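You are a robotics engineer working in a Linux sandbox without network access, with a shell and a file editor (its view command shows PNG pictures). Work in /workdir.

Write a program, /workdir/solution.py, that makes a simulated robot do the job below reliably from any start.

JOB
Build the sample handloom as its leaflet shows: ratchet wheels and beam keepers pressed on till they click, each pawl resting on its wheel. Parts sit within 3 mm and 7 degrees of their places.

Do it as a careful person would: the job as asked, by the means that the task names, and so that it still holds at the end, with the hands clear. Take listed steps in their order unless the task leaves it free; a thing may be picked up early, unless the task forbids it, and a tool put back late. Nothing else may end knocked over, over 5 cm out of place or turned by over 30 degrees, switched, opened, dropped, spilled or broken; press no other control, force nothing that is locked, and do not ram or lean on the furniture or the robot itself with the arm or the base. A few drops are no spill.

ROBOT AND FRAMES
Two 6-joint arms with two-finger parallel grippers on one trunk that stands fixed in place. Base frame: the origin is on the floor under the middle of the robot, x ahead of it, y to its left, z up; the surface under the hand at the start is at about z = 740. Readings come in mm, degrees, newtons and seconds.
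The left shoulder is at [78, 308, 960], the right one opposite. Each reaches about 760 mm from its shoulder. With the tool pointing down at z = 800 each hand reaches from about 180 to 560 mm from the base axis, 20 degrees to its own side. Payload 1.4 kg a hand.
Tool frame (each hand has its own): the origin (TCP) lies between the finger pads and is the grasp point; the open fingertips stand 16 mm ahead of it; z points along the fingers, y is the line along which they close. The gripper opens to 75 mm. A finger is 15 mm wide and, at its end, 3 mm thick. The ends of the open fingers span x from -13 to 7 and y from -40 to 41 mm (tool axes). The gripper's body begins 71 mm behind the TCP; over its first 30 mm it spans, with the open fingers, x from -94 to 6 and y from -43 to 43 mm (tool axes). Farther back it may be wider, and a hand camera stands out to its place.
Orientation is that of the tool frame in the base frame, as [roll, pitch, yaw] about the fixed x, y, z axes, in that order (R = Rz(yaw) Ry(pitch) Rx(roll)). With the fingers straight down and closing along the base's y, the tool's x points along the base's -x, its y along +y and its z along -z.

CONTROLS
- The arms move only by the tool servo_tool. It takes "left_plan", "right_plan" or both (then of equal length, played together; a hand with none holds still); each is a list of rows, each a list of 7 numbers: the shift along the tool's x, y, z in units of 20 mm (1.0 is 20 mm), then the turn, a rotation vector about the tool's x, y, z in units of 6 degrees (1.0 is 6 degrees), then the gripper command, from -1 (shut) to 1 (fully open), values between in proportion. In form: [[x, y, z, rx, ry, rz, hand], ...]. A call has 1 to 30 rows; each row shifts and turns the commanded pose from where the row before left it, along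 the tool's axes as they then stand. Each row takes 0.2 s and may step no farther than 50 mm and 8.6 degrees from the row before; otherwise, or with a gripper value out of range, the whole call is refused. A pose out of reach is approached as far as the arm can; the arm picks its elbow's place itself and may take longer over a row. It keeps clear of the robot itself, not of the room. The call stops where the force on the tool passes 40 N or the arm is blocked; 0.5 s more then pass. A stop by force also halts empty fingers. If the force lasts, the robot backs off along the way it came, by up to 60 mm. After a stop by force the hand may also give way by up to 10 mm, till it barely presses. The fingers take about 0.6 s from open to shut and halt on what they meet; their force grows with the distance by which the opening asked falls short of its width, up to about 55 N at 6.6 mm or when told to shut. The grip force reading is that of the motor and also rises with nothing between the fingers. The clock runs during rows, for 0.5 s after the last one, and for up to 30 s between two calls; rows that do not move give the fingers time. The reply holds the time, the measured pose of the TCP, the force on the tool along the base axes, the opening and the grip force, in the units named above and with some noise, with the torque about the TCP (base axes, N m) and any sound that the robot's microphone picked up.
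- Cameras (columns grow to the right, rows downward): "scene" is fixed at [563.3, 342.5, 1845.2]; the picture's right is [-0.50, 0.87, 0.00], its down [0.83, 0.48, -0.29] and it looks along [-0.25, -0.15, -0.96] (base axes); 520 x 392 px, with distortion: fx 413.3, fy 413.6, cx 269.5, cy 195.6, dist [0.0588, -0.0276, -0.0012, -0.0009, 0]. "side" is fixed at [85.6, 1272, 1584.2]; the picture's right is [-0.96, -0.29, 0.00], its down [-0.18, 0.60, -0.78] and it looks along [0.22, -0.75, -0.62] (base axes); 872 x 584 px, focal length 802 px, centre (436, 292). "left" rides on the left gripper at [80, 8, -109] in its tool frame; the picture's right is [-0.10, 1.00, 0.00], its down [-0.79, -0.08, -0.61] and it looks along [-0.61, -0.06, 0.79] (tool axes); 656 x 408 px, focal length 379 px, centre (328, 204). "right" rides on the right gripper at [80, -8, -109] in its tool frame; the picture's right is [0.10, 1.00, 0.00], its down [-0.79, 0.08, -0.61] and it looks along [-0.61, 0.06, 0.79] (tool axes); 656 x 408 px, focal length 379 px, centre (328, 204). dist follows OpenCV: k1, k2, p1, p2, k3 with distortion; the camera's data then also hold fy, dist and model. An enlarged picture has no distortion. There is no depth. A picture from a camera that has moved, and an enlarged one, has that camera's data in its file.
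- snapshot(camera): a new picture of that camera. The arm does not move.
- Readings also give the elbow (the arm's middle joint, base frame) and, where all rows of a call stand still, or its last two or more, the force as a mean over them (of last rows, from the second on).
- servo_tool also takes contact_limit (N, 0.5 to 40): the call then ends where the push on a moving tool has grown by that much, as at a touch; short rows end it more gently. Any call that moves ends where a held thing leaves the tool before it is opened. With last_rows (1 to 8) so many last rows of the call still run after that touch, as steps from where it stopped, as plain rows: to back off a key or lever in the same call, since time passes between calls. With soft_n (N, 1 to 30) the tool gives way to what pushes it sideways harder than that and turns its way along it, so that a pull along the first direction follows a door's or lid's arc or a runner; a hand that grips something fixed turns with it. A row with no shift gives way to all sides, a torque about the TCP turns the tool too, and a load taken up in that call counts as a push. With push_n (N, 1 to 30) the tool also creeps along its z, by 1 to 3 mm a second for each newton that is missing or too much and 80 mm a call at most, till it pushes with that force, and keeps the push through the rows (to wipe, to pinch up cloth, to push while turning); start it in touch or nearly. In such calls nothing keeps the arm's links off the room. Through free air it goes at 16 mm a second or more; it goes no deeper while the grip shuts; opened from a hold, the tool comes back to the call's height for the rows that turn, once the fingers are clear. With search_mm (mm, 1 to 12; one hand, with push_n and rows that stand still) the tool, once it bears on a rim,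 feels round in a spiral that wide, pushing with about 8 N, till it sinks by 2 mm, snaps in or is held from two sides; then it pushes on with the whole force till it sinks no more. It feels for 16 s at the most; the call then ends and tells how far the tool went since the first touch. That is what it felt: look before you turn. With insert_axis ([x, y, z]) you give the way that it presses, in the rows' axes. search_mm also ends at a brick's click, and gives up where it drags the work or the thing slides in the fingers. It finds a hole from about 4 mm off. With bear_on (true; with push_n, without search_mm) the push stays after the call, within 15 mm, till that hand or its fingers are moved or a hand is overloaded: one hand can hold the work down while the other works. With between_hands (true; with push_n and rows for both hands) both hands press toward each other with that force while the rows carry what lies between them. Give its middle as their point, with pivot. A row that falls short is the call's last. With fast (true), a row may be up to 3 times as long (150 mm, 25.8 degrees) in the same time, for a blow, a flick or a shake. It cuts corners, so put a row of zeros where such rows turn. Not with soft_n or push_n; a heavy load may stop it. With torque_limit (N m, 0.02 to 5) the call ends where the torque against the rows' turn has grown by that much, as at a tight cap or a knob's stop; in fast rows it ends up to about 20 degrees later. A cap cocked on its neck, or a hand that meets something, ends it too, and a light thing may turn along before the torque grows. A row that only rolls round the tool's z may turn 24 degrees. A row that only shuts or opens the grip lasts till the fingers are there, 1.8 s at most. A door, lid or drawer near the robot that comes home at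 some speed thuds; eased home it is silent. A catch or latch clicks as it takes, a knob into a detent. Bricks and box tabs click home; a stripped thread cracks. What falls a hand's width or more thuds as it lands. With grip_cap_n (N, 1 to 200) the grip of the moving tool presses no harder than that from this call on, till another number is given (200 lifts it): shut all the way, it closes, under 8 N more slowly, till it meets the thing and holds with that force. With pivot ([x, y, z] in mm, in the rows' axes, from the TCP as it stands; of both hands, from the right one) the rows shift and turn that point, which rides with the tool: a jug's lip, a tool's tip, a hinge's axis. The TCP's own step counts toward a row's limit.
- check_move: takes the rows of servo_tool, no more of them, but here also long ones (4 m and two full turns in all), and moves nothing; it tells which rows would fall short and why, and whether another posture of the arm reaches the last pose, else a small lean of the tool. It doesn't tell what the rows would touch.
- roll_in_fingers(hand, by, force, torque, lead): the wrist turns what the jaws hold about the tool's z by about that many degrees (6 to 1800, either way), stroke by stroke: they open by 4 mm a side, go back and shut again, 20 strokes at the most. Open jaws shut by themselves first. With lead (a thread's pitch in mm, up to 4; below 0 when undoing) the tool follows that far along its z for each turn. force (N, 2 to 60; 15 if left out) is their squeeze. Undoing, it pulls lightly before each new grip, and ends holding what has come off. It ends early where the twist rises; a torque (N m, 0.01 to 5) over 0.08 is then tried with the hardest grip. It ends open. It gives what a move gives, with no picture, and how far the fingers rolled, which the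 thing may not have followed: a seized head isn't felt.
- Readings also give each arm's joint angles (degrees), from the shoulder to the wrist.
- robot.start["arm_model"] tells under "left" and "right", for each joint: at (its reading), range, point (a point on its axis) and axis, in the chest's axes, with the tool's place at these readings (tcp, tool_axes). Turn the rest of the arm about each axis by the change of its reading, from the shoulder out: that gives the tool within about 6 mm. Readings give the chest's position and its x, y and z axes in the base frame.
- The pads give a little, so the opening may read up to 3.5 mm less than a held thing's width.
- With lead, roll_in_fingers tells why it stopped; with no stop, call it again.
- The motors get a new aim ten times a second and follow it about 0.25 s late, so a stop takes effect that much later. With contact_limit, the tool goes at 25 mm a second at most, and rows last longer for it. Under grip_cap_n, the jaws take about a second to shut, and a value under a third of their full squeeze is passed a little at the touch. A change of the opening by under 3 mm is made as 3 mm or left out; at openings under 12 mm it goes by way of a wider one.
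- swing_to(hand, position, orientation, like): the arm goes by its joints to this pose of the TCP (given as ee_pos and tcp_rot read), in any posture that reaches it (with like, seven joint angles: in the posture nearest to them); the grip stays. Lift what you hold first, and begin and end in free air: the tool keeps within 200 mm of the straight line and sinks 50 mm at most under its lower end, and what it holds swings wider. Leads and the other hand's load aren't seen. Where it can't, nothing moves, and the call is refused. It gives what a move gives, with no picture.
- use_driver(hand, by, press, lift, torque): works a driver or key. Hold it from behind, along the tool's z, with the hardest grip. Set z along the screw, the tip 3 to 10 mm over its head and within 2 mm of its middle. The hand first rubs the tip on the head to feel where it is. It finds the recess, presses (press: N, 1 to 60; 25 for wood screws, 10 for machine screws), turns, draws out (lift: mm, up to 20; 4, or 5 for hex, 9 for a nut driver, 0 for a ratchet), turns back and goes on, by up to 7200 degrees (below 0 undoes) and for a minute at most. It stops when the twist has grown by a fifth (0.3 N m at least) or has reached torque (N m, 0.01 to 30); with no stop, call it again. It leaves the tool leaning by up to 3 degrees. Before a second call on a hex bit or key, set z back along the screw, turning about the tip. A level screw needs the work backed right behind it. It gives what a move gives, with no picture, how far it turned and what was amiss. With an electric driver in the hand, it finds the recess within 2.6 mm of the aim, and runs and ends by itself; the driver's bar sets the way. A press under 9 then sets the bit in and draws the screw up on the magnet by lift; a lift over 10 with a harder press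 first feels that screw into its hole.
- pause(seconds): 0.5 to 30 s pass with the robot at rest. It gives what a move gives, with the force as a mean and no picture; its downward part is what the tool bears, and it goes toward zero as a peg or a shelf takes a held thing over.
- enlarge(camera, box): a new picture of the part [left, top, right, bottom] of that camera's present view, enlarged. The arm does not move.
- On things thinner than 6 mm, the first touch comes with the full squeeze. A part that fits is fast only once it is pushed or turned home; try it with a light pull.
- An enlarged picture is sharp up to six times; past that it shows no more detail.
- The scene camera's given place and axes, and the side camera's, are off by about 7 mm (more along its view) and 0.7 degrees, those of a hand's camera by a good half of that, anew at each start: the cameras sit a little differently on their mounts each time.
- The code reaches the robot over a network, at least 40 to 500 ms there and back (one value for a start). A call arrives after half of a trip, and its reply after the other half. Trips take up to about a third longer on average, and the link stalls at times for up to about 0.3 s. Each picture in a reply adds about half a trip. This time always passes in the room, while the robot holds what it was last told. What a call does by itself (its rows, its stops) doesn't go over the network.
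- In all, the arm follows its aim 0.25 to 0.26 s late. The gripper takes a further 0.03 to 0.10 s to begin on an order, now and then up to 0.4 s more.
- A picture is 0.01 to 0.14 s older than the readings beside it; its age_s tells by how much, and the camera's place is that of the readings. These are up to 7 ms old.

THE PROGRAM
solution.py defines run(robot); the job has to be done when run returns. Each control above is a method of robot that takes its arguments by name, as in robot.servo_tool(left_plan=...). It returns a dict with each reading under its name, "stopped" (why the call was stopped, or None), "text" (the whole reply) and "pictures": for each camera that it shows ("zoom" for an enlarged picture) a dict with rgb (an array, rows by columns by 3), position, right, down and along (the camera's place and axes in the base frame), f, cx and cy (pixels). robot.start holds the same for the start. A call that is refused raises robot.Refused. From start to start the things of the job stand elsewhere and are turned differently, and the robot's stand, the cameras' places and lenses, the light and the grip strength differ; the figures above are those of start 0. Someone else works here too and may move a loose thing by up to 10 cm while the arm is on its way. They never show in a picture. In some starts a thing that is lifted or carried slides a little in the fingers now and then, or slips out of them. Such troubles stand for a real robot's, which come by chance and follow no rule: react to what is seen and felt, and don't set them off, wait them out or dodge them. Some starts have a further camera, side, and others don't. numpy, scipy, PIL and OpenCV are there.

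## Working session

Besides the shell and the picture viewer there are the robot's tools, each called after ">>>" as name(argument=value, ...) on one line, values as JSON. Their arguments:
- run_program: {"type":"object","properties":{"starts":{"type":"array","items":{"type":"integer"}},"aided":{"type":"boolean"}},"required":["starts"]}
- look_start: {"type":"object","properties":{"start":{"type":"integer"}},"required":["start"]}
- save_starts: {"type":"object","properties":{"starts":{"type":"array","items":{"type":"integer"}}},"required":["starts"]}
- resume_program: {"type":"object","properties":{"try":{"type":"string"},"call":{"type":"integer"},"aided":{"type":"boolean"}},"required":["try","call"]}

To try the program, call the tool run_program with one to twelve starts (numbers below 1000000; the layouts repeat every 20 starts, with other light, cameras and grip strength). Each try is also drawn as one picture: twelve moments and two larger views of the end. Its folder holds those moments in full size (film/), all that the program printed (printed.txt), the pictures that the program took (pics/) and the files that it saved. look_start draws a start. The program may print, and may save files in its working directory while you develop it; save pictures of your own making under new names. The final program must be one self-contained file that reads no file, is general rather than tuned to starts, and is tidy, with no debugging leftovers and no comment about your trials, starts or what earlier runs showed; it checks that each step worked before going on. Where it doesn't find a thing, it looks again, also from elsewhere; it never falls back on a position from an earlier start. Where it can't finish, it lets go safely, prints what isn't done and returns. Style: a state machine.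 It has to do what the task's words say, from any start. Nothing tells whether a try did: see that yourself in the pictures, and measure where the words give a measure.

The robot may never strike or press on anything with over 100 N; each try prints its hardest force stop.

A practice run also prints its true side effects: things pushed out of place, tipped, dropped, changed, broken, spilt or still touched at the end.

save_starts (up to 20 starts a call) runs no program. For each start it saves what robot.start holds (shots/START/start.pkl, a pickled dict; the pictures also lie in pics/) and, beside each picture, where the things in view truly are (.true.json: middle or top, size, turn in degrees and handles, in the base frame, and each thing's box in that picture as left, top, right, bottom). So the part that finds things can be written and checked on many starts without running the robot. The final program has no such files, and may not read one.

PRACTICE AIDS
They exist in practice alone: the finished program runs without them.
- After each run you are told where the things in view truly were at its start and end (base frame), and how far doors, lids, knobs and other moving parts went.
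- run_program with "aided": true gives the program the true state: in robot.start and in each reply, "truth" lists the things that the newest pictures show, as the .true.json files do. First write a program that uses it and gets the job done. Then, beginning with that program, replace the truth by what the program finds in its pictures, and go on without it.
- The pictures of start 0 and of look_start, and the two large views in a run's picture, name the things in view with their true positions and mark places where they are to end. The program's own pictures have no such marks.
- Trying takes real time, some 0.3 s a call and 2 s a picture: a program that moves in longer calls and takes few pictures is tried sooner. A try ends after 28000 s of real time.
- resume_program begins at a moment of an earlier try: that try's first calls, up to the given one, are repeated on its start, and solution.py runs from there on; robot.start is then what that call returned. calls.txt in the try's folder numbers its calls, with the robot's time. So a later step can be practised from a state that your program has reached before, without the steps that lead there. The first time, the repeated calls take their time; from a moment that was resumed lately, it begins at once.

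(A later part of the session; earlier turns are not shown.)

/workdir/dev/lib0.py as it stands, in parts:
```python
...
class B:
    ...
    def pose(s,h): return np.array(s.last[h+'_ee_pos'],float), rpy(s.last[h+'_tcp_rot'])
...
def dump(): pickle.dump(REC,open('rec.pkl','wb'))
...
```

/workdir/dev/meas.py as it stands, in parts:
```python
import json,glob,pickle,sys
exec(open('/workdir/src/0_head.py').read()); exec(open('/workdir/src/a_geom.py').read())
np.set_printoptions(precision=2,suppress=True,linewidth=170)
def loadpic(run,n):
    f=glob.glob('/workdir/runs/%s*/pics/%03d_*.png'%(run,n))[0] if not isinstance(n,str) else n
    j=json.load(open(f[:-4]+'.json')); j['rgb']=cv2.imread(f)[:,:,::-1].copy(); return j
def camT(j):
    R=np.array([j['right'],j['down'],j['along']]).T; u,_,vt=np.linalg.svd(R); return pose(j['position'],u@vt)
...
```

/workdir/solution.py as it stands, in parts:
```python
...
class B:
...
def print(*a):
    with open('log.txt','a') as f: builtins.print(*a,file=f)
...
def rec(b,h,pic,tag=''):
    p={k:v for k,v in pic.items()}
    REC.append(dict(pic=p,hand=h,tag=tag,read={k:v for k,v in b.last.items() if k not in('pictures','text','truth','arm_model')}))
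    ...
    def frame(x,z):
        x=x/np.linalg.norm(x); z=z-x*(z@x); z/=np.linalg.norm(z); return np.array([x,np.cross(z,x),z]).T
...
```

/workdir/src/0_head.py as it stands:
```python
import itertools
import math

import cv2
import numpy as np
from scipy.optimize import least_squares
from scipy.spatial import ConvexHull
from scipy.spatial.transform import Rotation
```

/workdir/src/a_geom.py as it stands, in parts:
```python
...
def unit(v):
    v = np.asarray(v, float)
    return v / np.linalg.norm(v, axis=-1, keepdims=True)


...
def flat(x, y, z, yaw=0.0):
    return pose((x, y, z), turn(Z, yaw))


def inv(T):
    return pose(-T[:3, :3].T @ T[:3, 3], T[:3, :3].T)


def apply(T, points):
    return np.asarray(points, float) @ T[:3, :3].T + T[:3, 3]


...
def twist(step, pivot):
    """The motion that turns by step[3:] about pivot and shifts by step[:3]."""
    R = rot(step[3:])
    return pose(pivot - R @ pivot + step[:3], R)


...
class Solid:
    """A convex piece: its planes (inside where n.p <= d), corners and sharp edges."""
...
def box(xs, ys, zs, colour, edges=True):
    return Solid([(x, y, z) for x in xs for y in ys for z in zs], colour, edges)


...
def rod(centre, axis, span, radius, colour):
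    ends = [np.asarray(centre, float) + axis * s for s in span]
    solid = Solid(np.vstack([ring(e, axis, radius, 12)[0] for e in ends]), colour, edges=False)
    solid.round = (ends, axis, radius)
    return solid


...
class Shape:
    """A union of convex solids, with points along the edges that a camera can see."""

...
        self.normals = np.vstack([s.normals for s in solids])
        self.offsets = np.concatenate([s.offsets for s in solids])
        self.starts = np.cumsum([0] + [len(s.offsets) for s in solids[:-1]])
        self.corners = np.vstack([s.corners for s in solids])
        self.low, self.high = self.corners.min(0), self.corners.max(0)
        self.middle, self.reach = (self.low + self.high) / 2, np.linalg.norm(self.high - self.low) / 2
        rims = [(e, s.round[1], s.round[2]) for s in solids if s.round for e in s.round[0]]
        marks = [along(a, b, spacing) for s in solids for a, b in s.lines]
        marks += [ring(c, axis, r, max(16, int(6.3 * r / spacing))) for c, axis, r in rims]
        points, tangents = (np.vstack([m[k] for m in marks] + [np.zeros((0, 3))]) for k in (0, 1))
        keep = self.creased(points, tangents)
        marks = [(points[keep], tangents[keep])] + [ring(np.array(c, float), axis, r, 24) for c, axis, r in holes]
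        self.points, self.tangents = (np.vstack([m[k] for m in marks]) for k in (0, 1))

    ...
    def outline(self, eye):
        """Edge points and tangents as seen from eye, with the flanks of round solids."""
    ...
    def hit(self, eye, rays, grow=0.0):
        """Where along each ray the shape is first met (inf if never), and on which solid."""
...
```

View /workdir/v/a.png

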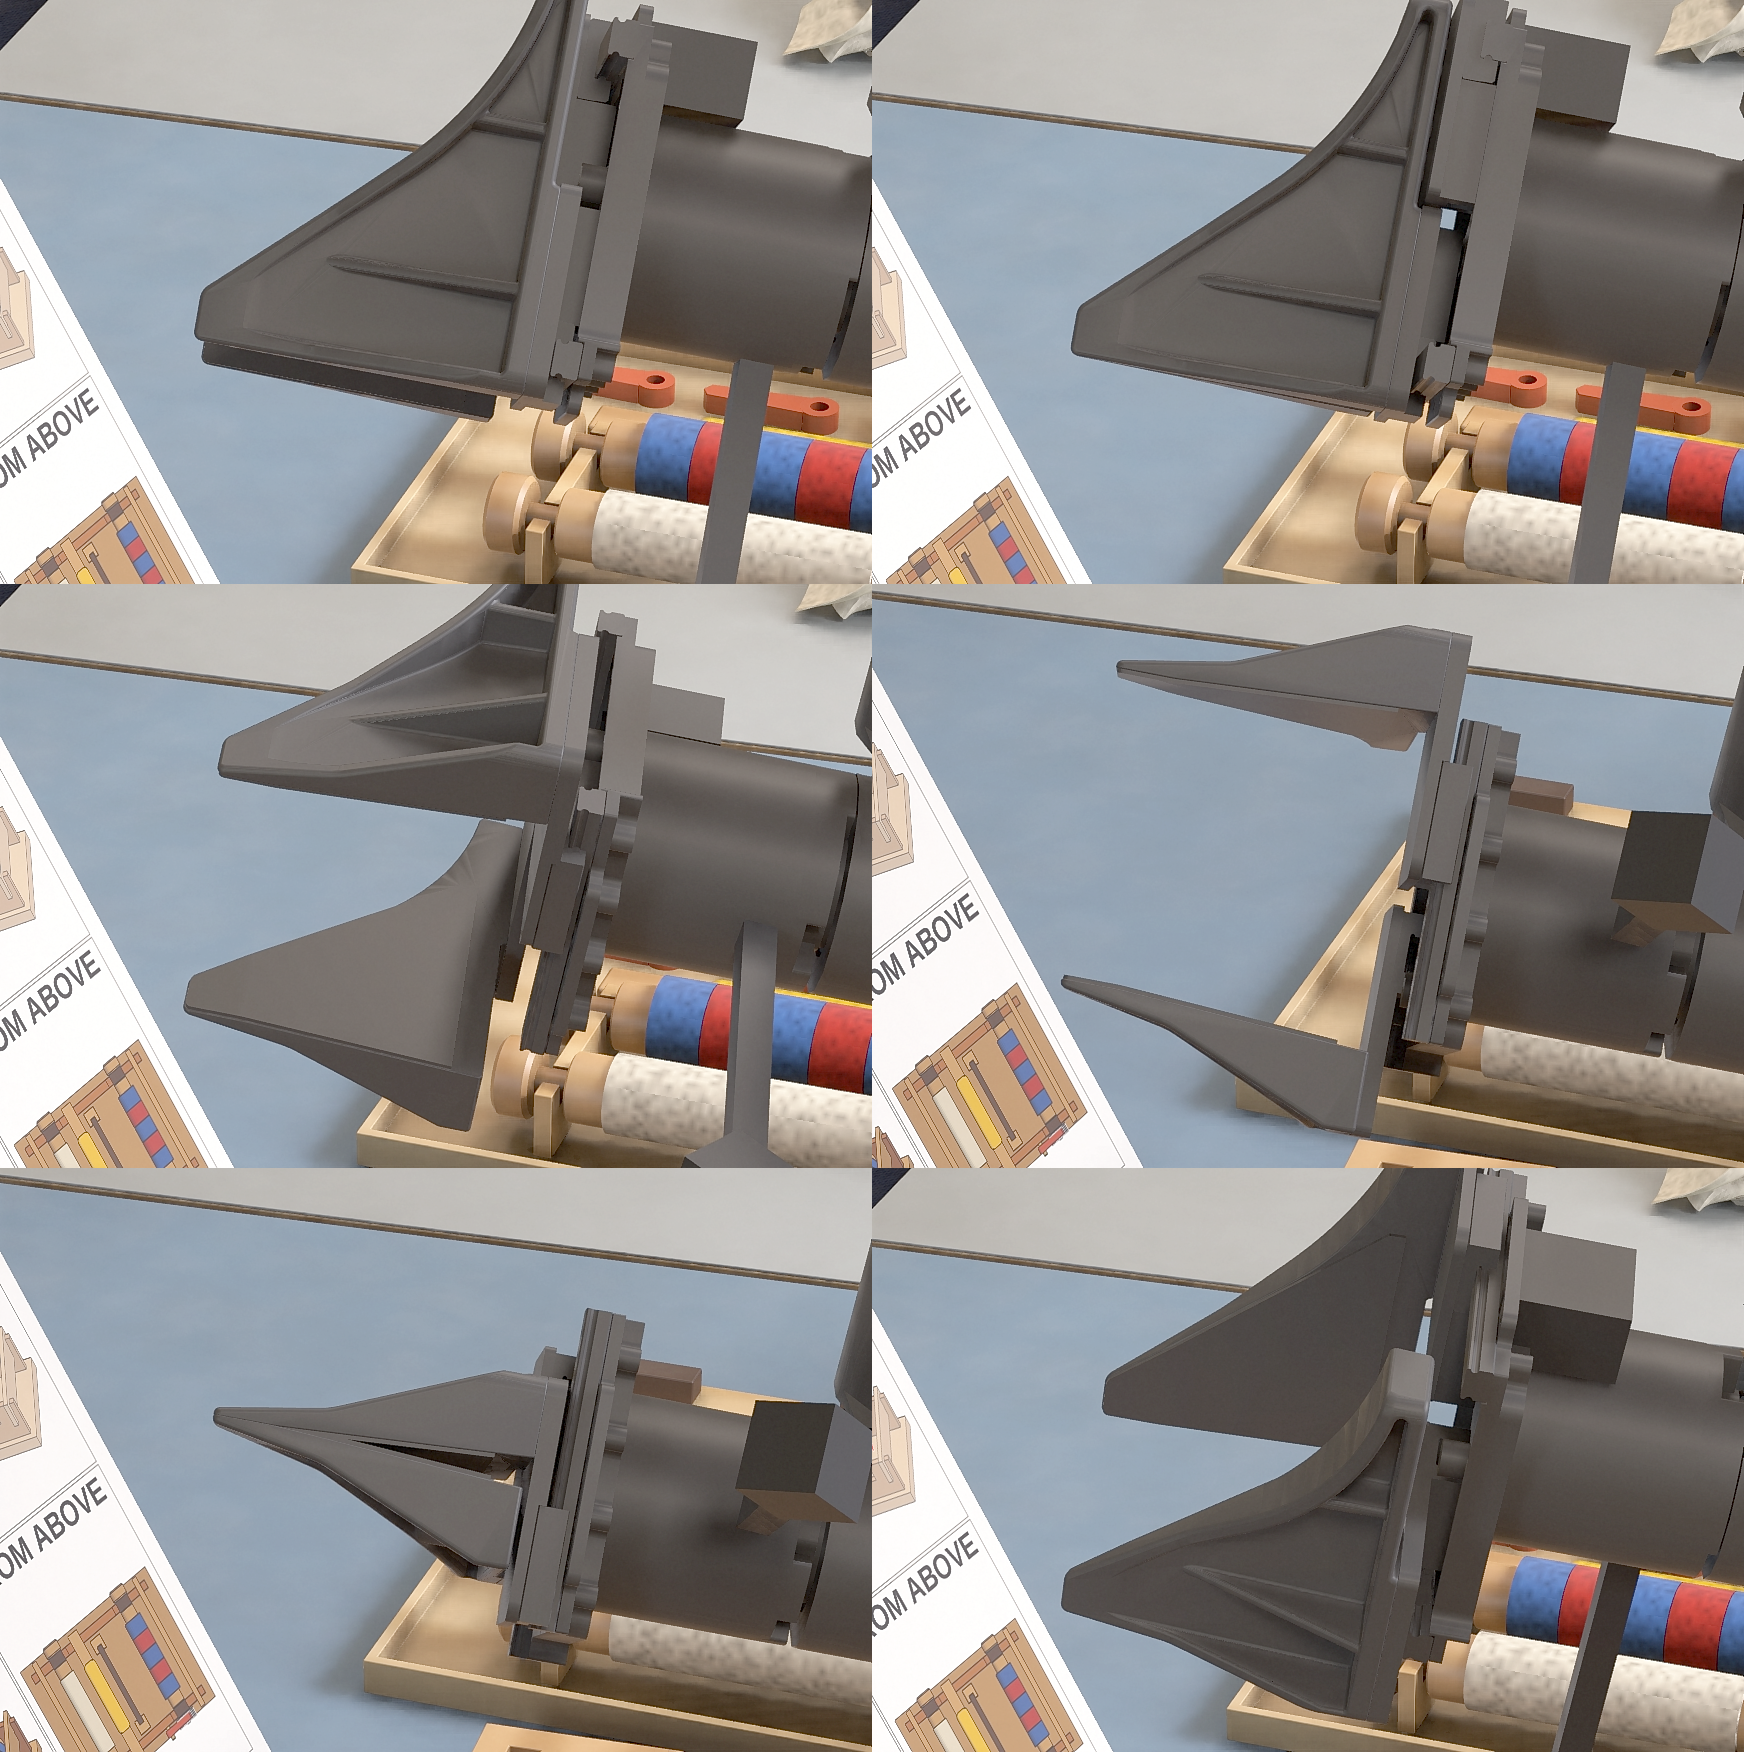

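```bash
cd /workdir
cat > src/c_vision.py <<'E'
# ---------------------------------------------------------------- seeing

class Thing:
    """A shape with a pose in the base frame."""

    def __init__(self, name, shape, T):
        self.name, self.shape, self.T = name, shape, T


class View:
    """A picture with the pose T of its camera (x right, y down, z ahead)."""

    def __init__(self, picture, T):
        self.T, self.f = T, picture['f']
        self.centre = np.array([picture['cx'], picture['cy']]) - 0.5
        self.rgb = cv2.GaussianBlur(picture['rgb'].astype(np.float32), (0, 0), 0.7)
        self.size = np.array(self.rgb.shape[1::-1])

    @property
    def eye(self):
        return self.T[:3, 3]

    def project(self, points):
        local = (np.asarray(points, float) - self.eye) @ self.T[:3, :3]
        return self.centre + self.f * local[..., :2] / np.maximum(local[..., 2:], 1.0), local[..., 2]

    def rays(self, pixels):
        flat_part = (np.asarray(pixels, float) - self.centre) / self.f
        return np.concatenate([flat_part, np.ones_like(flat_part[..., :1])], -1) @ self.T[:3, :3].T

    def on_level(self, pixels, z):
        rays = self.rays(pixels)
        return self.eye + rays * (z - self.eye[2]) / rays[..., 2:]

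    def shows(self, pixels, border=3):
        return ((pixels > border) & (pixels < self.size - 1 - border)).all(-1)

    def sample(self, pixels):
        return cv2.remap(self.rgb, pixels.astype(np.float32), None, cv2.INTER_LINEAR,
                         borderMode=cv2.BORDER_REPLICATE)


def cast(eye, rays, things, grow=lambda thing: 0.0):
    """For each ray: where it first meets one of the things, and the colour there."""
    nearest, colours = np.full(len(rays), np.inf), np.zeros(len(rays), int)
    ways = unit(rays)
    for thing in things:
        R = thing.T[:3, :3]
        local_eye = (eye - thing.T[:3, 3]) @ R
        to_middle = R @ (thing.shape.middle - local_eye)
        near = np.flatnonzero(to_middle @ to_middle - (ways @ to_middle) ** 2 < (thing.shape.reach + 3) ** 2)
        if len(near):
            at, solid = thing.shape.hit(local_eye, rays[near] @ R, grow(thing))
            closer = (at < nearest[near]) & (at > 0)
            nearest[near[closer]] = at[closer]
            colours[near[closer]] = np.array([s.colour for s in thing.shape.solids])[solid[closer]]
    return nearest, colours


def chroma(rgb):
    """Hue and saturation as two numbers that shadows hardly change."""
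    logs = np.log(rgb + 6.0)
    return logs[..., 1:] - logs[..., :1]


def likeness(rgb, colour):
    """From 0 to 1: how well rgb fits a colour of the palette."""
    model = PALETTE[colour]
    off = chroma(rgb) - model[..., :2]
    first = (off * model[..., 2:4]).sum(-1)
    second = (off * model[..., 4:6]).sum(-1)
    return np.exp(-0.5 * (first ** 2 + second ** 2))


class Freedom:
    """An uncertain motion of some things and views; each column of basis is one sigma of it."""

    def __init__(self, members, pivot, shift, tilt, axes=np.eye(3)):
        self.members, self.pivot = list(members), np.array(pivot, float)
        sigmas = np.r_[np.broadcast_to(shift, 3), np.radians(np.broadcast_to(tilt, 3))]
        self.basis = (np.kron(np.eye(2), axes) * sigmas)[:, sigmas > 0]

    def move(self, amounts):
        motion = twist(self.basis @ amounts, self.pivot)
        for member in self.members:
            member.T = motion @ member.T

    def speeds(self, points):
        """How each point moves with each column: points by 3 by columns."""
        arms = (points - self.pivot)[:, None, :]
        return (self.basis[:3].T + np.cross(self.basis[3:].T, arms)).transpose(0, 2, 1)


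class Marks:
    """Points on the edges of one thing that a view shows, and the edges found across them."""

    PEAKS = 6

    def __init__(self, view, thing, scene, most):
        self.view, self.thing, self.scene = view, thing, scene
        points, tangents = thing.shape.outline(apply(inv(thing.T), view.eye))
        points, tangents = apply(thing.T, points), tangents @ thing.T[:3, :3].T
        pixels, depth = view.project(points)
        ahead = view.project(points + 0.1 * tangents)[0] - pixels
        pace = np.linalg.norm(ahead, axis=1) * 10 * thing.shape.spacing
        keep = np.flatnonzero((depth > 40) & view.shows(pixels) & (pace > 0.25 * thing.shape.spacing * view.f / depth))
        keep = keep[(keep * 0.618034) % 1 < pace[keep] / 4]
        keep = keep[(keep * 0.414214) % 1 < 3 * most / max(len(keep), 1)]
        first = cast(view.eye, points[keep] - view.eye, scene, lambda t: -0.1 if t is thing else t.shape.fringe)[0]
        keep = keep[first > 1 - 1.0 / depth[keep]]
        keep = keep[(keep * 0.732051) % 1 < most / max(len(keep), 1)]
        self.points, self.pixels, self.depth = points[keep], pixels[keep], depth[keep]
        self.tangent = unit(ahead[keep]) if len(keep) else ahead[keep]
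        self.normal = self.tangent[:, ::-1] * [-1, 1]
        self.noise = np.hypot(0.6, 0.2 * view.f / self.depth)

    def pull(self):
        """Pixels across the edge for each mm that a point moves."""
        back = -(self.normal * (self.pixels - self.view.centre)).sum(1, keepdims=True)
        return np.hstack([self.normal * self.view.f, back]) / self.depth[:, None] @ self.view.T[:3, :3].T

    def slopes(self, freedoms):
        pull, columns = self.pull(), []
        for freedom in freedoms:
            sign = (self.thing in freedom.members) - (self.view in freedom.members)
            columns.append(sign * np.einsum('ni,nik->nk', pull, freedom.speeds(self.points)))
        return np.hstack(columns)

    def search(self, reach):
        """Finds the likeliest edges up to reach pixels to either side of each point."""
        view, reach = self.view, int(reach) + 4
        steps = np.arange(-reach, reach + 1)
        line = self.pixels[:, None] + steps[:, None] * self.normal[:, None]
        rgb = sum(view.sample(line + k * self.tangent[:, None]) for k in (-3, -1, 1, 3)) / 4
        change = np.linalg.norm(rgb[:, 2:] - rgb[:, :-2], axis=2)
        strength = (change / (rgb[:, 1:-1].mean(2) + 30))[:, 2:-2]
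        left, middle, right = change[:, 1:-3], change[:, 2:-2], change[:, 3:-1]
        weight = strength ** 2 / (strength ** 2 + 0.07 ** 2) * (0.7 + 0.3 * np.minimum(strength / 0.4, 1))
        weight *= (middle > left) & (middle >= right) & view.shows(line[:, 3:-3])
        self.sides = [cast(view.eye, view.rays(self.pixels + k * self.normal), self.scene)[1] for k in (-2.5, 2.5)]
        for colours, beside in zip(self.sides, (rgb[:, :-6], rgb[:, 6:])):
            weight *= 0.12 + 0.88 * likeness(beside, colours[:, None])
        offset = steps[3:-3] + 0.5 * (left - right) / np.minimum(left - 2 * middle + right, -1e-3)
        best = np.argsort(-weight * (1.3 - np.abs(steps[3:-3]) / reach), axis=1)[:, :self.PEAKS]
        self.offsets, self.weights = (np.take_along_axis(a, best, 1) for a in (offset, weight))


class Fit:
    """Moves the freedoms till the things' edges lie on the edges in the views.

    scene holds everything that may hide an edge; support tells afterwards, for each thing, the share
    of its edge points that found an edge, and count how many of them were in view."""

    ALIKE = 5.0

    def __init__(self, views, things, scene, freedoms, starts=48, most=260):
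        self.freedoms = freedoms
        self.cuts = np.cumsum([0] + [f.basis.shape[1] for f in freedoms])
        self.amounts, self.spread = np.zeros(self.cuts[-1]), np.eye(self.cuts[-1])
        self.support, self.count, self.score = dict.fromkeys(things, 0.0), dict.fromkeys(things, 0), 0.0
        for scale, tries in ((1.0, starts), (0.25, starts // 4), (0.0, 0)):
            self.marks = [m for m in (Marks(v, t, scene, most) for v in views for t in things) if len(m.points)]
            if self.marks:
                self.settle(scale, tries + 1)

    def settle(self, scale, tries):
        slopes = [m.slopes(self.freedoms) for m in self.marks]
        for marks, J in zip(self.marks, slopes):
            doubt = np.percentile(np.linalg.norm(J, axis=1), 85)
            marks.search(np.clip(3 * scale * doubt + 4 * marks.noise.mean(), 5, 110))
        J = np.vstack(slopes)
        offsets, weights, noise = (np.concatenate([getattr(m, a) for m in self.marks]).astype(np.float32)
                                   for a in ('offsets', 'weights', 'noise'))
        doubt = scale * np.linalg.norm(J, axis=1)

        def match(steps, width):
            miss = offsets - (steps @ J.T).astype(np.float32)[:, :, None]
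            near = weights * np.exp(-0.5 * np.minimum((miss / width[:, None].astype(np.float32)) ** 2, 50))
            total = near.sum(2)
            merit = np.log1p(near.max(2) / 0.15).sum(1) / self.ALIKE - 0.5 * ((self.amounts + steps) ** 2).sum(1)
            return (near * miss).sum(2) / (total + 1e-9), total / (total + 0.15), merit

        steps = np.random.default_rng(0).normal(size=(8 * tries, J.shape[1])) * scale
        steps = steps[np.argsort(-match(steps, noise + 0.3 * doubt)[2])[:tries]]
        steps[0] = 0
        for stage, share in enumerate((0.35, 0.25, 0.18, 0.12, 0.08, 0.05, 0.03, 0.015, 0, 0, 0)):
            width = 1.3 * noise + share * doubt
            miss, trust, merit = match(steps, width)
            if stage in (4, 7):
                best = np.argsort(-merit)[:max(1, len(steps) // 2)]
                steps, miss, trust = steps[best], miss[best], trust[best]
            weighted = (trust / (self.ALIKE * (0.7 * width) ** 2))[:, None, :] * J.T
            firm = weighted @ J + np.eye(J.shape[1])
            steps = steps + np.linalg.solve(firm, weighted @ miss[:, :, None] - (self.amounts + steps)[:, :, None])[..., 0]
        miss, trust, merit = match(steps, 1.3 * noise)
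        best = merit.argmax()
        self.amounts, self.spread, self.score = self.amounts + steps[best], np.linalg.inv(firm[best]), merit[best]
        for freedom, amounts in zip(self.freedoms, np.split(steps[best], self.cuts[1:-1])):
            freedom.move(amounts)
        cuts = np.cumsum([len(m.points) for m in self.marks])[:-1]
        for marks, misses, trusts in zip(self.marks, np.split(miss[best], cuts), np.split(trust[best], cuts)):
            marks.miss, marks.trust = misses, trusts
        for thing in self.support:
            found = np.concatenate([m.trust > 0.55 for m in self.marks if m.thing is thing] + [[]])
            self.support[thing], self.count[thing] = found.sum() / max(len(found), 1), len(found)

    def doubt(self, thing, other, point):
        """Covariance of where a point of thing lies against other."""
        speeds = np.hstack([((thing in f.members) - (other in f.members)) * f.speeds(np.array([point]))[0]
                            for f in self.freedoms])
        return speeds @ self.spread @ speeds.T


E
python3 - <<'E'
p='/workdir/src/a_geom.py'; s=open(p).read()
s=s.replace('''    def __init__(self, solids, holes=(), spacing=2.0):
        self.solids, self.spacing = solids, spacing''','''    def __init__(self, solids, holes=(), spacing=2.0, fringe=-0.3):
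        self.solids, self.spacing, self.fringe = solids, spacing, fringe''')
open(p,'w').write(s)
E
cat > dev/pm.py <<'E'
# parametric models for measuring
ANY,WOOD,TAN,SIDE,DARK,GREY,RED,YELLOW,WHITE,BLUE,GRIP,STEEL,BRASS,WARPRED=range(14)
PALETTE=np.zeros((14,6))
D0=dict(gy=85,gw=6.5,gl=145.5,gd=14,sy=64,sx=12.5,sw=10.5,sd=14,
 sh=80,rx=128,rw=5.5,rz=62,bx=86,bw=6.5,bz=48,tx=60,n0=-47,n1=-23,nz=97,px=42,pz=88,pr=4,
 rn=85,rnw=6.5,rnz=18, pg=5.5,pd=8,pgz=35, hs=10,ht=12,hb=12,
 b_stub=-110,b_j=-95,b_body=78,b_k0=93,b_k1=107,b_r=15,b_kr=17,b_jr=6,b_sr=4,b_y=60,b_cr=16.5,b_wr=19.5,
 sh_w=11,sh_h=4,sh_y=53,wr=22,wr0=20,wh=14,whr=4.5,pw0=7.5,pw1=5,pl=51,ptip=55,phr=4.4,kh=13,ks=5.5,ksy=5.5,
 lx=160,l0=-225,l1=70,lt=5,lh=18,lf=6,lcx=45,lcw=8,lch=22,lc0=-196,lc1=20,lpx=122,lpy=-210,lpw=19,lpv=17,lph=28,
 r_x=157,r0=-128,r1=148,rt=5,rh=18,rf=6,kr_x=123,kr_y=-98,kr_w=13,kr_h=26,cr_x=85,cr_w=4,cr_0=27,cr_1=131,cr_h=38)
def models(d):
    g=type('D',(),d); M={}
    def slab(xs,ys,top,z0,col):
        return [box(xs[i:i+2],ys[j:j+2],(z0,top(sum(xs[i:i+2])/2,sum(ys[j:j+2])/2)),col) for i in range(len(xs)-1) for j in range(len(ys)-1)]
    S=[box((-160,160),(-105,105),(-22,-g.gd),WOOD),box((-160,160),(-g.sy+g.sw,g.sy-g.sw),(-g.gd,0),WOOD)]
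    for s in(-1,1):
        S+=[box((-160,160),(s*(g.gy+g.gw),s*105),(-g.gd,0),WOOD),box((-160,160),(s*(g.sy+g.sw),s*(g.gy-g.gw)),(-g.gd,0),WOOD)]
        for t in(-1,1):
            S+=[box((t*g.gl,t*160),(s*(g.gy-g.gw),s*(g.gy+g.gw)),(-g.gd,0),WOOD),box((t*g.sx,t*160),(s*(g.sy-g.sw),s*(g.sy+g.sw)),(-g.gd,0),WOOD)]
    M['base']=Shape(S)
    xs=[-145,-g.rx-g.rw,-g.rx+g.rw,-g.bx-g.bw,-g.bx+g.bw,-g.tx,g.n0,g.n1,g.tx,g.bx-g.bw,g.bx+g.bw,g.rx-g.rw,g.rx+g.rw,145]
    zs=[g.sh,g.rz,g.sh,g.bz,g.sh,105,g.nz,105,g.sh,g.bz,g.sh,g.rz,g.sh]
    S=[box(xs[i:i+2],(-6,6),(0,z),SIDE) for i,z in enumerate(zs)]
    M['plain']=Shape(S); M['pinned']=Shape(S+[rod((s*g.px,0,g.pz),Y,(-26,-6),g.pr,BRASS) for s in(-1,1)])
    xs=[-103,-g.rn-g.rnw,-g.rn+g.rnw,g.rn-g.rnw,g.rn+g.rnw,103]
    M['rail']=Shape([box(xs[i:i+2],(-5,5),(g.rnz*(i%2),44),WOOD) for i in range(5)])
    M['post']=Shape([box((-12,12),(-10,10),(0,g.pgz),WOOD),box((-12,12),(-10,10-g.pd),(g.pgz,110),WOOD)]+[box((s*g.pg,s*12),(10-g.pd,10),(g.pgz,110),WOOD) for s in(-1,1)])
    M['heddle']=Shape([box((-61.5,61.5),(-5,5),(0,g.hb),DARK),box((-61.5,61.5),(-5,5),(90-g.ht,90),DARK),box((-55,55),(-1,1),(5,85),STEEL,False)]+[box((s*61.5,s*(61.5-g.hs)),(-5,5),(g.hb,90-g.ht),DARK) for s in(-1,1)])
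    O=(0,0,0)
    core=[rod(O,X,(g.b_stub,g.b_j),g.b_sr,STEEL),rod(O,X,(g.b_j,g.b_k0),g.b_jr,WOOD),rod(O,X,(-g.b_body,g.b_body),g.b_r,WOOD),rod(O,X,(g.b_k0,g.b_k1),g.b_kr,WOOD)]
    M['cloth']=Shape(core+[rod(O,X,(-g.b_y,g.b_y),g.b_cr,WHITE)])
    M['warp']=Shape(core+[rod(O,X,(g.b_y*(k*.4-1),g.b_y*(k*.4-.6)),g.b_wr,(BLUE,WARPRED)[k%2]) for k in range(5)],holes=[])
    M['shuttle']=Shape([box((-100,100),(-g.sh_w,g.sh_w),(-g.sh_h,g.sh_h),WOOD),box((-g.sh_y,g.sh_y),(-13.5,13.5),(-9.5,9.5),YELLOW)])
    M['wheel']=Shape([rod(O,Z,(0,g.wh),g.wr-1,GREY)],holes=[((0,0,z),Z,g.whr) for z in(0,g.wh)])
    M['pawl']=Shape([rod(O,Z,(0,10),9,RED),Solid([(x,y,z) for x,y in((4,g.pw0),(4,-g.pw0),(g.pl,g.pw1),(g.pl,-g.pw1),(g.ptip,0)) for z in(0,10)],RED)],holes=[((0,0,z),Z,g.phr) for z in(0,10)],spacing=1.5)
    M['keeper']=Shape([box((-15,15),(-7.5,7.5),(29-g.kh,29),DARK),box((-g.ks,g.ks),(-g.ksy,g.ksy),(0,29-g.kh),DARK)],spacing=1.0)
    def tray(x,y0,y1,t,h,f):
        return [box((-x,x),(y0,y1),(0,f),TAN),box((-x,x),(y0,y0+t),(f,h),TAN),box((-x,x),(y1-t,y1),(f,h),TAN)]+[box((s*x,s*(x-t)),(y0+t,y1-t),(f,h),TAN) for s in(-1,1)]
    S=tray(g.lx,g.l0,g.l1,g.lt,g.lh,g.lf)
    for s in(-1,1):
        S+=[box((s*g.lcx-g.lcw,s*g.lcx+g.lcw),(g.lc0,g.lc1),(g.lf,g.lch),TAN),box((s*g.lpx-g.lpv,s*g.lpx+g.lpv),(g.lpy-g.lpw,g.lpy+g.lpw),(g.lf,g.lph),TAN)]
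    M['ltray']=Shape(S,spacing=3)
    S=tray(g.r_x,g.r0,g.r1,g.rt,g.rh,g.rf)+[box((-g.kr_x,g.kr_x),(g.kr_y-g.kr_w,g.kr_y+g.kr_w),(g.rf,g.kr_h),TAN)]
    for s in(-1,1):
        S+=[box((s*g.cr_x-g.cr_w,s*g.cr_x+g.cr_w),ys,(g.rf,g.cr_h),TAN) for ys in((g.cr_0,41),(55,105),(119,g.cr_1))]
    M['rtray']=Shape(S,spacing=3)
    return M
def finger(s,spacing=1.5):
    def cut(d,t): return [(x,s*y,16-d) for x in(6,-5.5-0.86*d) for y in(0,t)]
    return Shape([Solid(cut(0,2.5)+cut(30,8.5),GRIP),Solid(cut(30,8.5)+cut(72,27),GRIP),box((-96,6),(0,s*27),(-71,-54),GRIP)],spacing=spacing,fringe=2.0)
def draw(view,things,scene=None,fit=None,k=1):
    im=np.ascontiguousarray(view.rgb[:,:,::-1].astype(np.uint8)); im=cv2.resize(im,None,fx=k,fy=k,interpolation=cv2.INTER_CUBIC)
    if fit is None: ms=[Marks(view,t,scene or things,2000) for t in things]
    else: ms=[m for m in fit.marks if m.view is view]
    for m in ms:
        for i,p in enumerate(m.pixels):
            ok=fit is None or m.trust[i]>.55
            cv2.circle(im,tuple(int(round(c*16)) for c in (p+.5)*k-.5),12,(0,255,0) if ok else (0,0,255),-1,cv2.LINE_AA,4)
    return im
def grid(ims,cols,f='/workdir/v/a.png',w=None):
    if w: ims=[cv2.resize(i,(w,i.shape[0]*w//i.shape[1]),interpolation=cv2.INTER_AREA) for i in ims]
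    H=max(i.shape[0] for i in ims);W=max(i.shape[1] for i in ims)
    ims=[np.pad(i,((0,H-i.shape[0]),(0,W-i.shape[1]),(0,0))) for i in ims]
    while len(ims)%cols: ims.append(np.zeros_like(ims[0]))
    cv2.imwrite(f,np.vstack([np.hstack(ims[i:i+cols]) for i in range(0,len(ims),cols)]))
def layout(M,base,lt,rt):
    # lt: plain side (x,y,yaw); rt: shuttle (x,y,yaw)
    L=flat(lt[0],lt[1],740,lt[2]); R=flat(rt[0],rt[1],740,rt[2]); T=[]
    add=lambda n,P:T.append(Thing(n,M[n],P))
    add('base',flat(base[0],base[1],762,base[2])); add('ltray',L); add('plain',L@flat(0,0,9)); add('pinned',L@flat(0,-54,9))
    add('rail',L@flat(0,-102,9)); add('rail',L@flat(0,-144,9)); add('heddle',L@flat(0,-186,9))
    add('post',L@flat(-122,-210,9,90)); add('post',L@flat(122,-210,9,90))
    add('rtray',R); add('shuttle',R@flat(0,0,15.5)); add('warp',R@flat(0,48,32)); add('cloth',R@flat(0,112,32))
    for x in(-114,-44): add('wheel',R@flat(x,-50,6))
    for x in(10,88): add('pawl',R@flat(x,-50,6))
    for x in(-105,-35,35,105): add('keeper',R@flat(x,-98,10))
    return T
E
cat > dev/t.py <<'E'
exec(open('dev/meas.py').read()); exec(open('src/c_vision.py').read()); exec(open('dev/pm.py').read())
import time
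t=time.time(); M=models(D0); print(time.time()-t)
def world(s):
    T=pickle.load(open(f'runs/005_start{s}/truth.pkl','rb')); g=lambda n:[t for t in T if t['name']==n][0]
    f=lambda n,o=0:g(n)['centre'][:2]+[g(n)['yaw']+o]
    return layout(M,f('loom base'),f('plain loom side'),f('sample shuttle',90))
ims=[]
for s,n in((0,12),(10,14),(4,9),(4,8)):
    W=world(s); j=loadpic(f'005_start{s}',n); v=View(j,camT(j)); t=time.time()
    tg=[w for w in W if w.name in('base','plain','pinned','heddle','rail','warp','cloth','shuttle')]
    fit=Fit([v],tg,W,[Freedom([v],v.eye,7,.7)]); print(time.time()-t,{k.name:(round(x,2),fit.count[k]) for k,x in fit.support.items()})
    ims.append(draw(v,W,k=872/v.size[0]))
grid(ims,2)
E
python3 dev/t.py
```

```text
0.3495643138885498
0.627232551574707 {'base': (np.float64(0.89), 261), 'plain': (np.float64(0.9), 255), 'pinned': (np.float64(0.27), 255), 'rail': (np.float64(0.98), 241), 'heddle': (np.float64(0.87), 262), 'shuttle': (np.float64(0.0), 0), 'warp': (np.float64(0.0), 0), 'cloth': (np.float64(0.0), 0)}
0.5295345783233643 {'base': (np.float64(0.88), 119), 'plain': (np.float64(0.92), 262), 'pinned': (np.float64(0.22), 257), 'rail': (np.float64(0.97), 259), 'heddle': (np.float64(0.88), 259), 'shuttle': (np.float64(0.0), 0), 'warp': (np.float64(0.0), 0), 'cloth': (np.float64(0.0), 0)}
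0.30246591567993164 {'base': (np.float64(0.97), 145), 'plain': (np.float64(0.0), 0), 'pinned': (np.float64(0.0), 0), 'rail': (np.float64(0.0), 0), 'heddle': (np.float64(0.0), 0), 'shuttle': (np.float64(0.78), 190), 'warp': (np.float64(0.96), 259), 'cloth': (np.float64(0.92), 185)}
0.5268266201019287 {'base': (np.float64(0.89), 218), 'plain': (np.float64(0.91), 264), 'pinned': (np.float64(0.37), 257), 'rail': (np.float64(0.9), 173), 'heddle': (np.float64(0.66), 180), 'shuttle': (np.float64(0.0), 0), 'warp': (np.float64(0.0), 0), 'cloth': (np.float64(0.0), 0)}
```

View /workdir/v/a.png

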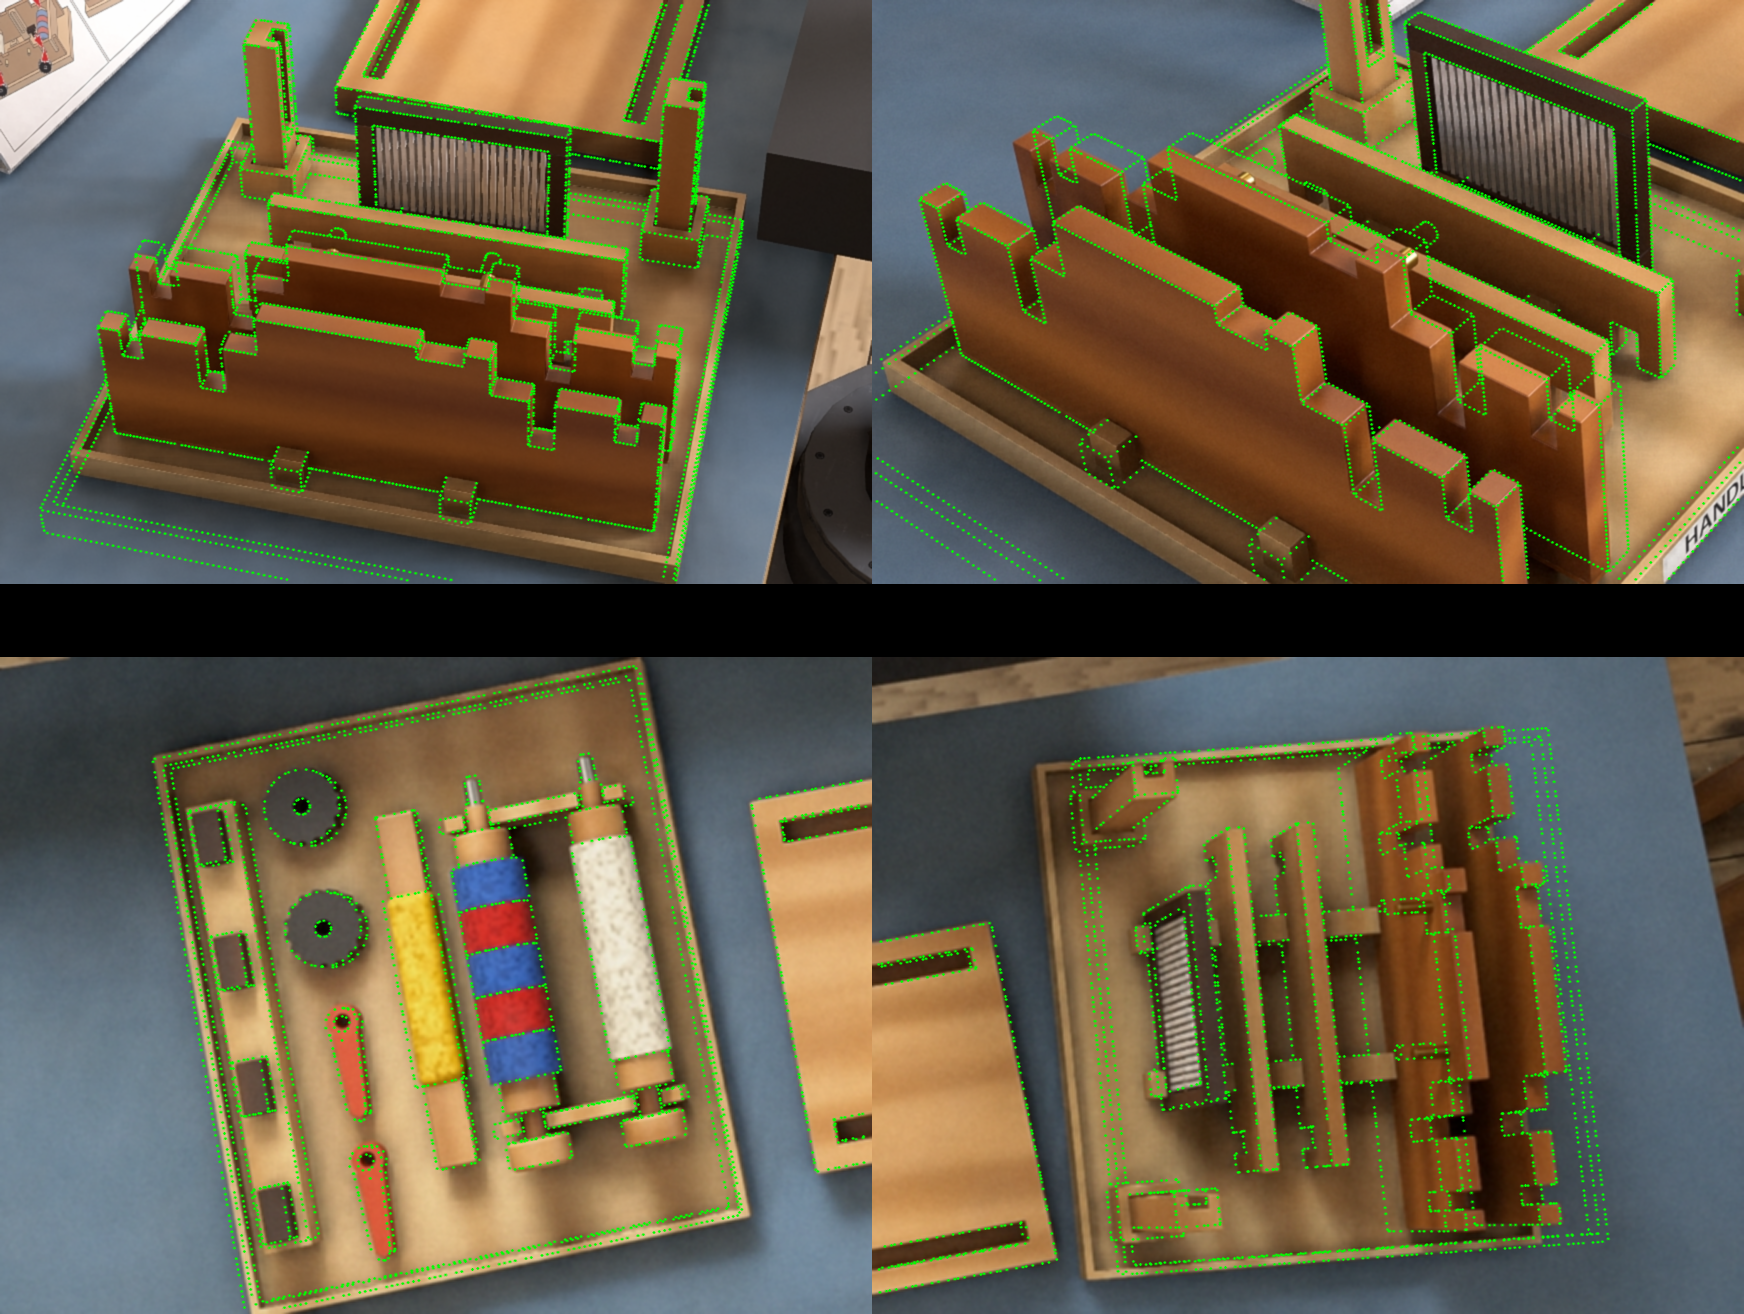

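```bash
cd /workdir; sed -i "s/L@flat(0,-54,9)/L@flat(0,-44,9)/; s/l0=-225,l1=70/l0=-250,l1=36/; s/rh=18,rf=6/rh=16,rf=6/; s/lh=18,lf=6/lh=16,lf=6/; s/r_x=157/r_x=159/" dev/pm.py
cat > dev/dims.py <<'E'
exec(open('dev/meas.py').read()); exec(open('src/c_vision.py').read()); exec(open('dev/pm.py').read())
from scipy.spatial import cKDTree
import os
D=dict(D0)
if os.path.exists('dev/D.json'): D.update(json.load(open('dev/D.json')))
M=models(D)
def world(s):
    if s==1: return layout(M,(432,161,-87),(386,608,-3),(375,-185,5))
    T=pickle.load(open(f'runs/005_start{s}/truth.pkl','rb')); g=lambda n:[t for t in T if t['name']==n][0]
    f=lambda n,o=0:g(n)['centre'][:2]+[g(n)['yaw']+o]
    return layout(M,f('loom base'),f('plain loom side'),f('sample shuttle',90))
sets=[]
for s in(0,4,10,13):
    W=world(s)
    if s==0: W=W[:-4]
    for n in range(7,15):
        j=loadpic(f'005_start{s}',n); v=View(j,camT(j)); sets.append((f'{s}_{n}',v,[Thing(w.name,w.shape,w.T.copy()) for w in W],[],Freedom([v],v.eye,7,.7)))
W=world(1); del W[-2]
for n,h in [(n,'left') for n in(17,18,19,23,25,26,30,31,36,41,45,50)]+[(n,'right') for n in(61,66,71,72,73,78,79,83,92,97)]:
    j=loadpic('004',n); v=View(j,camT(j))
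    Rc=np.array([[-0.10,1,0],[-0.79,-0.08,-0.61],[-0.61,-0.06,0.79]]).T
    if h=='right': Rc=np.array([[0.10,1,0],[-0.79,0.08,-0.61],[-0.61,0.06,0.79]]).T
    u,_,vt=np.linalg.svd(Rc); Tt=v.T@inv(pose((80,8 if h=='left' else -8,-109),u@vt))
    F=[Thing('finger',finger(s),Tt@pose((0,s*37.5,0))) for s in(-1,1)]
    for f in F: f.shape.fringe=6
    sets.append((f'1_{n}',v,[Thing(w.name,w.shape,w.T.copy()) for w in W],F,Freedom([v]+F,Tt[:3,3],6,3)))
good=[]
for name,v,W,F,fr in sets:
    fit=Fit([v],W,W+F,[fr],starts=100,most=120)
    sup=sum(fit.support[t]*fit.count[t] for t in W)/max(1,sum(fit.count.values()))
    print(name,round(sup,2),sum(fit.count.values()),end='; ')
    if sup>0.55: good.append((name,v,W,F))
pickle.dump([(n,v.T) for n,v,W,F in good],open('dev/goodviews.pkl','wb'))
keys=list(D); P={}
for it in range(3):
    pert={}
    for k in keys:
        d=dict(D); d[k]+=0.25; pert[k]=models(d)
    H=np.eye(len(keys))/3**2; b=np.zeros(len(keys)); cols={}
    for name,v,W,F in good:
        for w in W: w.shape=M[w.name]
        frs=[Freedom([v]+F,v.eye,1,.1)]+[Freedom([w],w.T[:3,3],(1,1,.15),(.3,.3,.5) if 'tray' not in w.name and w.name!='base' else (0,0,.4)) for w in W]
        fit=Fit([v],W,W+F,frs,starts=4,most=400)
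        A=[];Jp=[];r=[];wt=[]
        for m in fit.marks:
            t=m.thing; eye=apply(inv(t.T),v.eye); p=apply(inv(t.T),m.points)
            p0,t0=t.shape.outline(eye); i0=cKDTree(p0).query(p)[1]; p=p0[i0]; tg=t0[i0]
            a=np.zeros((len(p),len(keys)))
            for ki,k in enumerate(keys):
                sh=pert[k][t.name]
                if sh.corners.shape==t.shape.corners.shape and np.allclose(sh.corners,t.shape.corners) and sh.points.shape==t.shape.points.shape and np.allclose(sh.points,t.shape.points): continue
                p1,t1=sh.outline(eye); f=lambda p,t:np.hstack([p,4*np.abs(t)])
                dd,i1=cKDTree(f(p1,t1)).query(f(p,tg)); d=p1[i1]-p; d-=t1[i1]*(d*t1[i1]).sum(1,keepdims=True); d[np.linalg.norm(d,axis=1)>.6]=0
                a[:,ki]=(m.pull()*(d@t.T[:3,:3].T)).sum(1)/0.25
            A.append(a); Jp.append(m.slopes(frs)); r.append(m.miss); wt.append(m.trust**2/m.noise**2/3)
            for k,sd in enumerate((-3.5,3.5)):
                px=v.sample((m.pixels+sd*m.normal)[None])[0]
                for c,x in zip(m.sides[k][m.trust>.7],px[m.trust>.7]): cols.setdefault(c,[]).append(x)
        A,Jp,r,wt=np.vstack(A),np.vstack(Jp),np.concatenate(r),np.concatenate(wt)
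        Hp=Jp.T@(Jp*wt[:,None])+np.eye(Jp.shape[1])*0.1; C=A.T@(Jp*wt[:,None])
        H+=A.T@(A*wt[:,None])-C@np.linalg.solve(Hp,C.T); b+=A.T@(wt*r)-C@np.linalg.solve(Hp,Jp.T@(wt*r))
    dx=np.linalg.solve(H,b)*1.3; sd=np.sqrt(np.diag(np.linalg.inv(H)))
    for k,x in zip(keys,dx): D[k]=round(D[k]+float(x),2)
    M=models(D); print('\nit',it,np.abs(dx).max())
print(' '.join('%s=%.2f(%.2f)'%(k,D[k],s) for k,s in zip(keys,sd)))
json.dump(D,open('dev/D.json','w')); pickle.dump(cols,open('dev/cols.pkl','wb'))
rel={}
for name,v,W,F in good:
    if name.split('_')[1] in('8','9') :
        for i,w in enumerate(W[2:],2):
            tr=W[1] if i<9 else W[9]
            if (i<9)==(name.split('_')[1]=='8'): rel.setdefault((i,w.name),[]).append((inv(tr.T)@w.T)[:3,3])
for k,x in rel.items(): print(k,np.mean(x,0))
sel=[g for g in good if g[0] in('0_12','1_18','1_36','1_71','1_78','1_92')]
grid([draw(v,W,W+F,k=800/v.size[0]) for n,v,W,F in sel],2)
E
time python3 dev/dims.py
```

```text
0_7 0.89 561; 0_8 0.92 924; 0_9 0.89 868; 0_10 0.91 733; 0_11 0.86 880; 0_12 0.91 1052; 0_13 0.81 986; 0_14 0.88 1019; 4_7 0.79 433; 4_8 0.85 960; 4_9 0.89 1045; 4_10 0.92 814; 4_11 0.47 521; 4_12 0.87 1058; 4_13 0.26 1386; 4_14 0.87 777; 10_7 0.85 351; 10_8 0.93 897; 10_9 0.87 970; 10_10 0.93 741; 10_11 0.85 1092; 10_12 0.92 1067; 10_13 0.7 1212; 10_14 0.89 942; 13_7 0.76 603; 13_8 0.92 1038; 13_9 0.86 1052; 13_10 0.93 778; 13_11 0.77 531; 13_12 0.89 1069; 13_13 0.77 1357; 13_14 0.92 833; 1_17 0.92 467; 1_18 0.91 410; 1_19 0.84 242; 1_23 0.91 447; 1_25 0.91 346; 1_26 0.84 265; 1_30 0.89 641; 1_31 0.85 390; 1_36 0.86 726; 1_41 0.94 733; 1_45 0.98 222; 1_50 0.92 405; 1_61 0.63 435; 1_66 0.72 792; 1_71 0.76 583; 1_72 0.77 403; 1_73 0.76 370; 1_78 0.75 427; 1_79 0.67 64; 1_83 0.69 569; 1_92 0.9 355; 1_97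 0.91 404; 
it 0 1.100209016614384

it 1 0.6418469178797562

it 2 0.8131679476419673
gy=85.17(0.02) gw=6.48(0.02) gl=145.72(0.07) gd=13.45(0.07) sy=64.09(0.08) sx=12.41(0.11) sw=10.42(0.08) sd=14.00(3.00) sh=79.59(0.03) rx=128.26(0.03) rw=5.74(0.02) rz=61.46(0.06) bx=85.22(0.02) bw=6.70(0.02) bz=48.22(0.06) tx=59.80(0.03) n0=-46.65(0.05) n1=-23.30(0.05) nz=96.85(0.05) px=41.92(0.05) pz=87.47(0.08) pr=3.83(0.04) rn=85.32(0.05) rnw=7.12(0.04) rnz=18.38(0.09) pg=5.74(0.03) pd=7.92(0.06) pgz=34.31(0.43) hs=9.66(0.04) ht=13.03(0.05) hb=12.52(0.12) b_stub=-110.28(0.14) b_j=-94.66(0.12) b_body=77.43(0.06) b_k0=92.61(0.09) b_k1=107.87(0.10) b_r=14.96(0.03) b_kr=16.84(0.05) b_jr=6.02(0.04) b_sr=4.16(0.04) b_y=60.04(0.05) b_cr=17.00(0.02) b_wr=20.01(0.03) sh_w=10.65(0.03) sh_h=5.14(0.06) sh_y=53.42(0.10) wr=22.47(0.04) wr0=20.00(3.00) wh=13.75(0.12) whr=4.31(0.05) pw0=7.58(0.07) pw1=4.83(0.07) pl=52.11(0.20) ptip=54.62(0.20) phr=3.95(0.06) kh=12.13(0.15) ks=5.50(3.00) ksy=5.50(3.00) lx=160.44(0.05) l0=-249.87(0.58) l1=35.78(0.59) lt=4.81(0.03) lh=15.21(0.09) lf=5.23(0.10) lcx=45.20(0.03) lcw=7.93(0.03) lch=23.00(0.12) lc0=-196.35(0.59) lc1=20.41(0.62) lpx=122.43(0.05) lpy=-209.78(0.59) lpw=18.98(0.05) lpv=16.80(0.04) lph=27.17(0.12) r_x=160.14(0.08) r0=-128.35(0.18) r1=147.67(0.11) rt=4.67(0.04) rh=15.57(0.10) rf=5.57(0.12) kr_x=124.67(0.24) kr_y=-98.62(0.17) kr_w=13.17(0.04) kr_h=26.68(0.16) cr_x=85.28(0.06) cr_w=3.86(0.03) cr_0=27.00(0.17) cr_1=129.96(0.13) cr_h=37.42(0.13)
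(2, 'plain') [0.13 0.73 8.97]
(3, 'pinned') [ -0.07 -43.09   8.98]
(4, 'rail') [   0.22 -101.5     9.  ]
(5, 'rail') [   0.08 -143.77    9.  ]
(6, 'heddle') [   0.29 -185.94    8.99]
(7, 'post') [-122.12 -209.73    9.  ]
(8, 'post') [ 122.68 -209.73    9.  ]
(9, 'rtray') [0. 0. 0.]
(10, 'shuttle') [ 0.08 -0.64 15.49]
(11, 'warp') [-0.04 47.97 31.98]
(12, 'cloth') [ -0.18 112.32  31.97]
(13, 'wheel') [-115.11  -50.21    6.01]
(14, 'wheel') [-44.93 -50.25   6.  ]
(15, 'pawl') [  8.31 -50.23   6.  ]
(16, 'pawl') [ 86.46 -50.36   6.  ]
(17, 'keeper') [-104.96  -98.5     9.98]
(18, 'keeper') [-34.83 -98.6    9.98]
(19, 'keeper') [ 35.26 -98.7    9.99]
(20, 'keeper') [105.37 -98.06   9.98]
real	3m23.642s
user	6m8.987s
sys	0m1.364s
```

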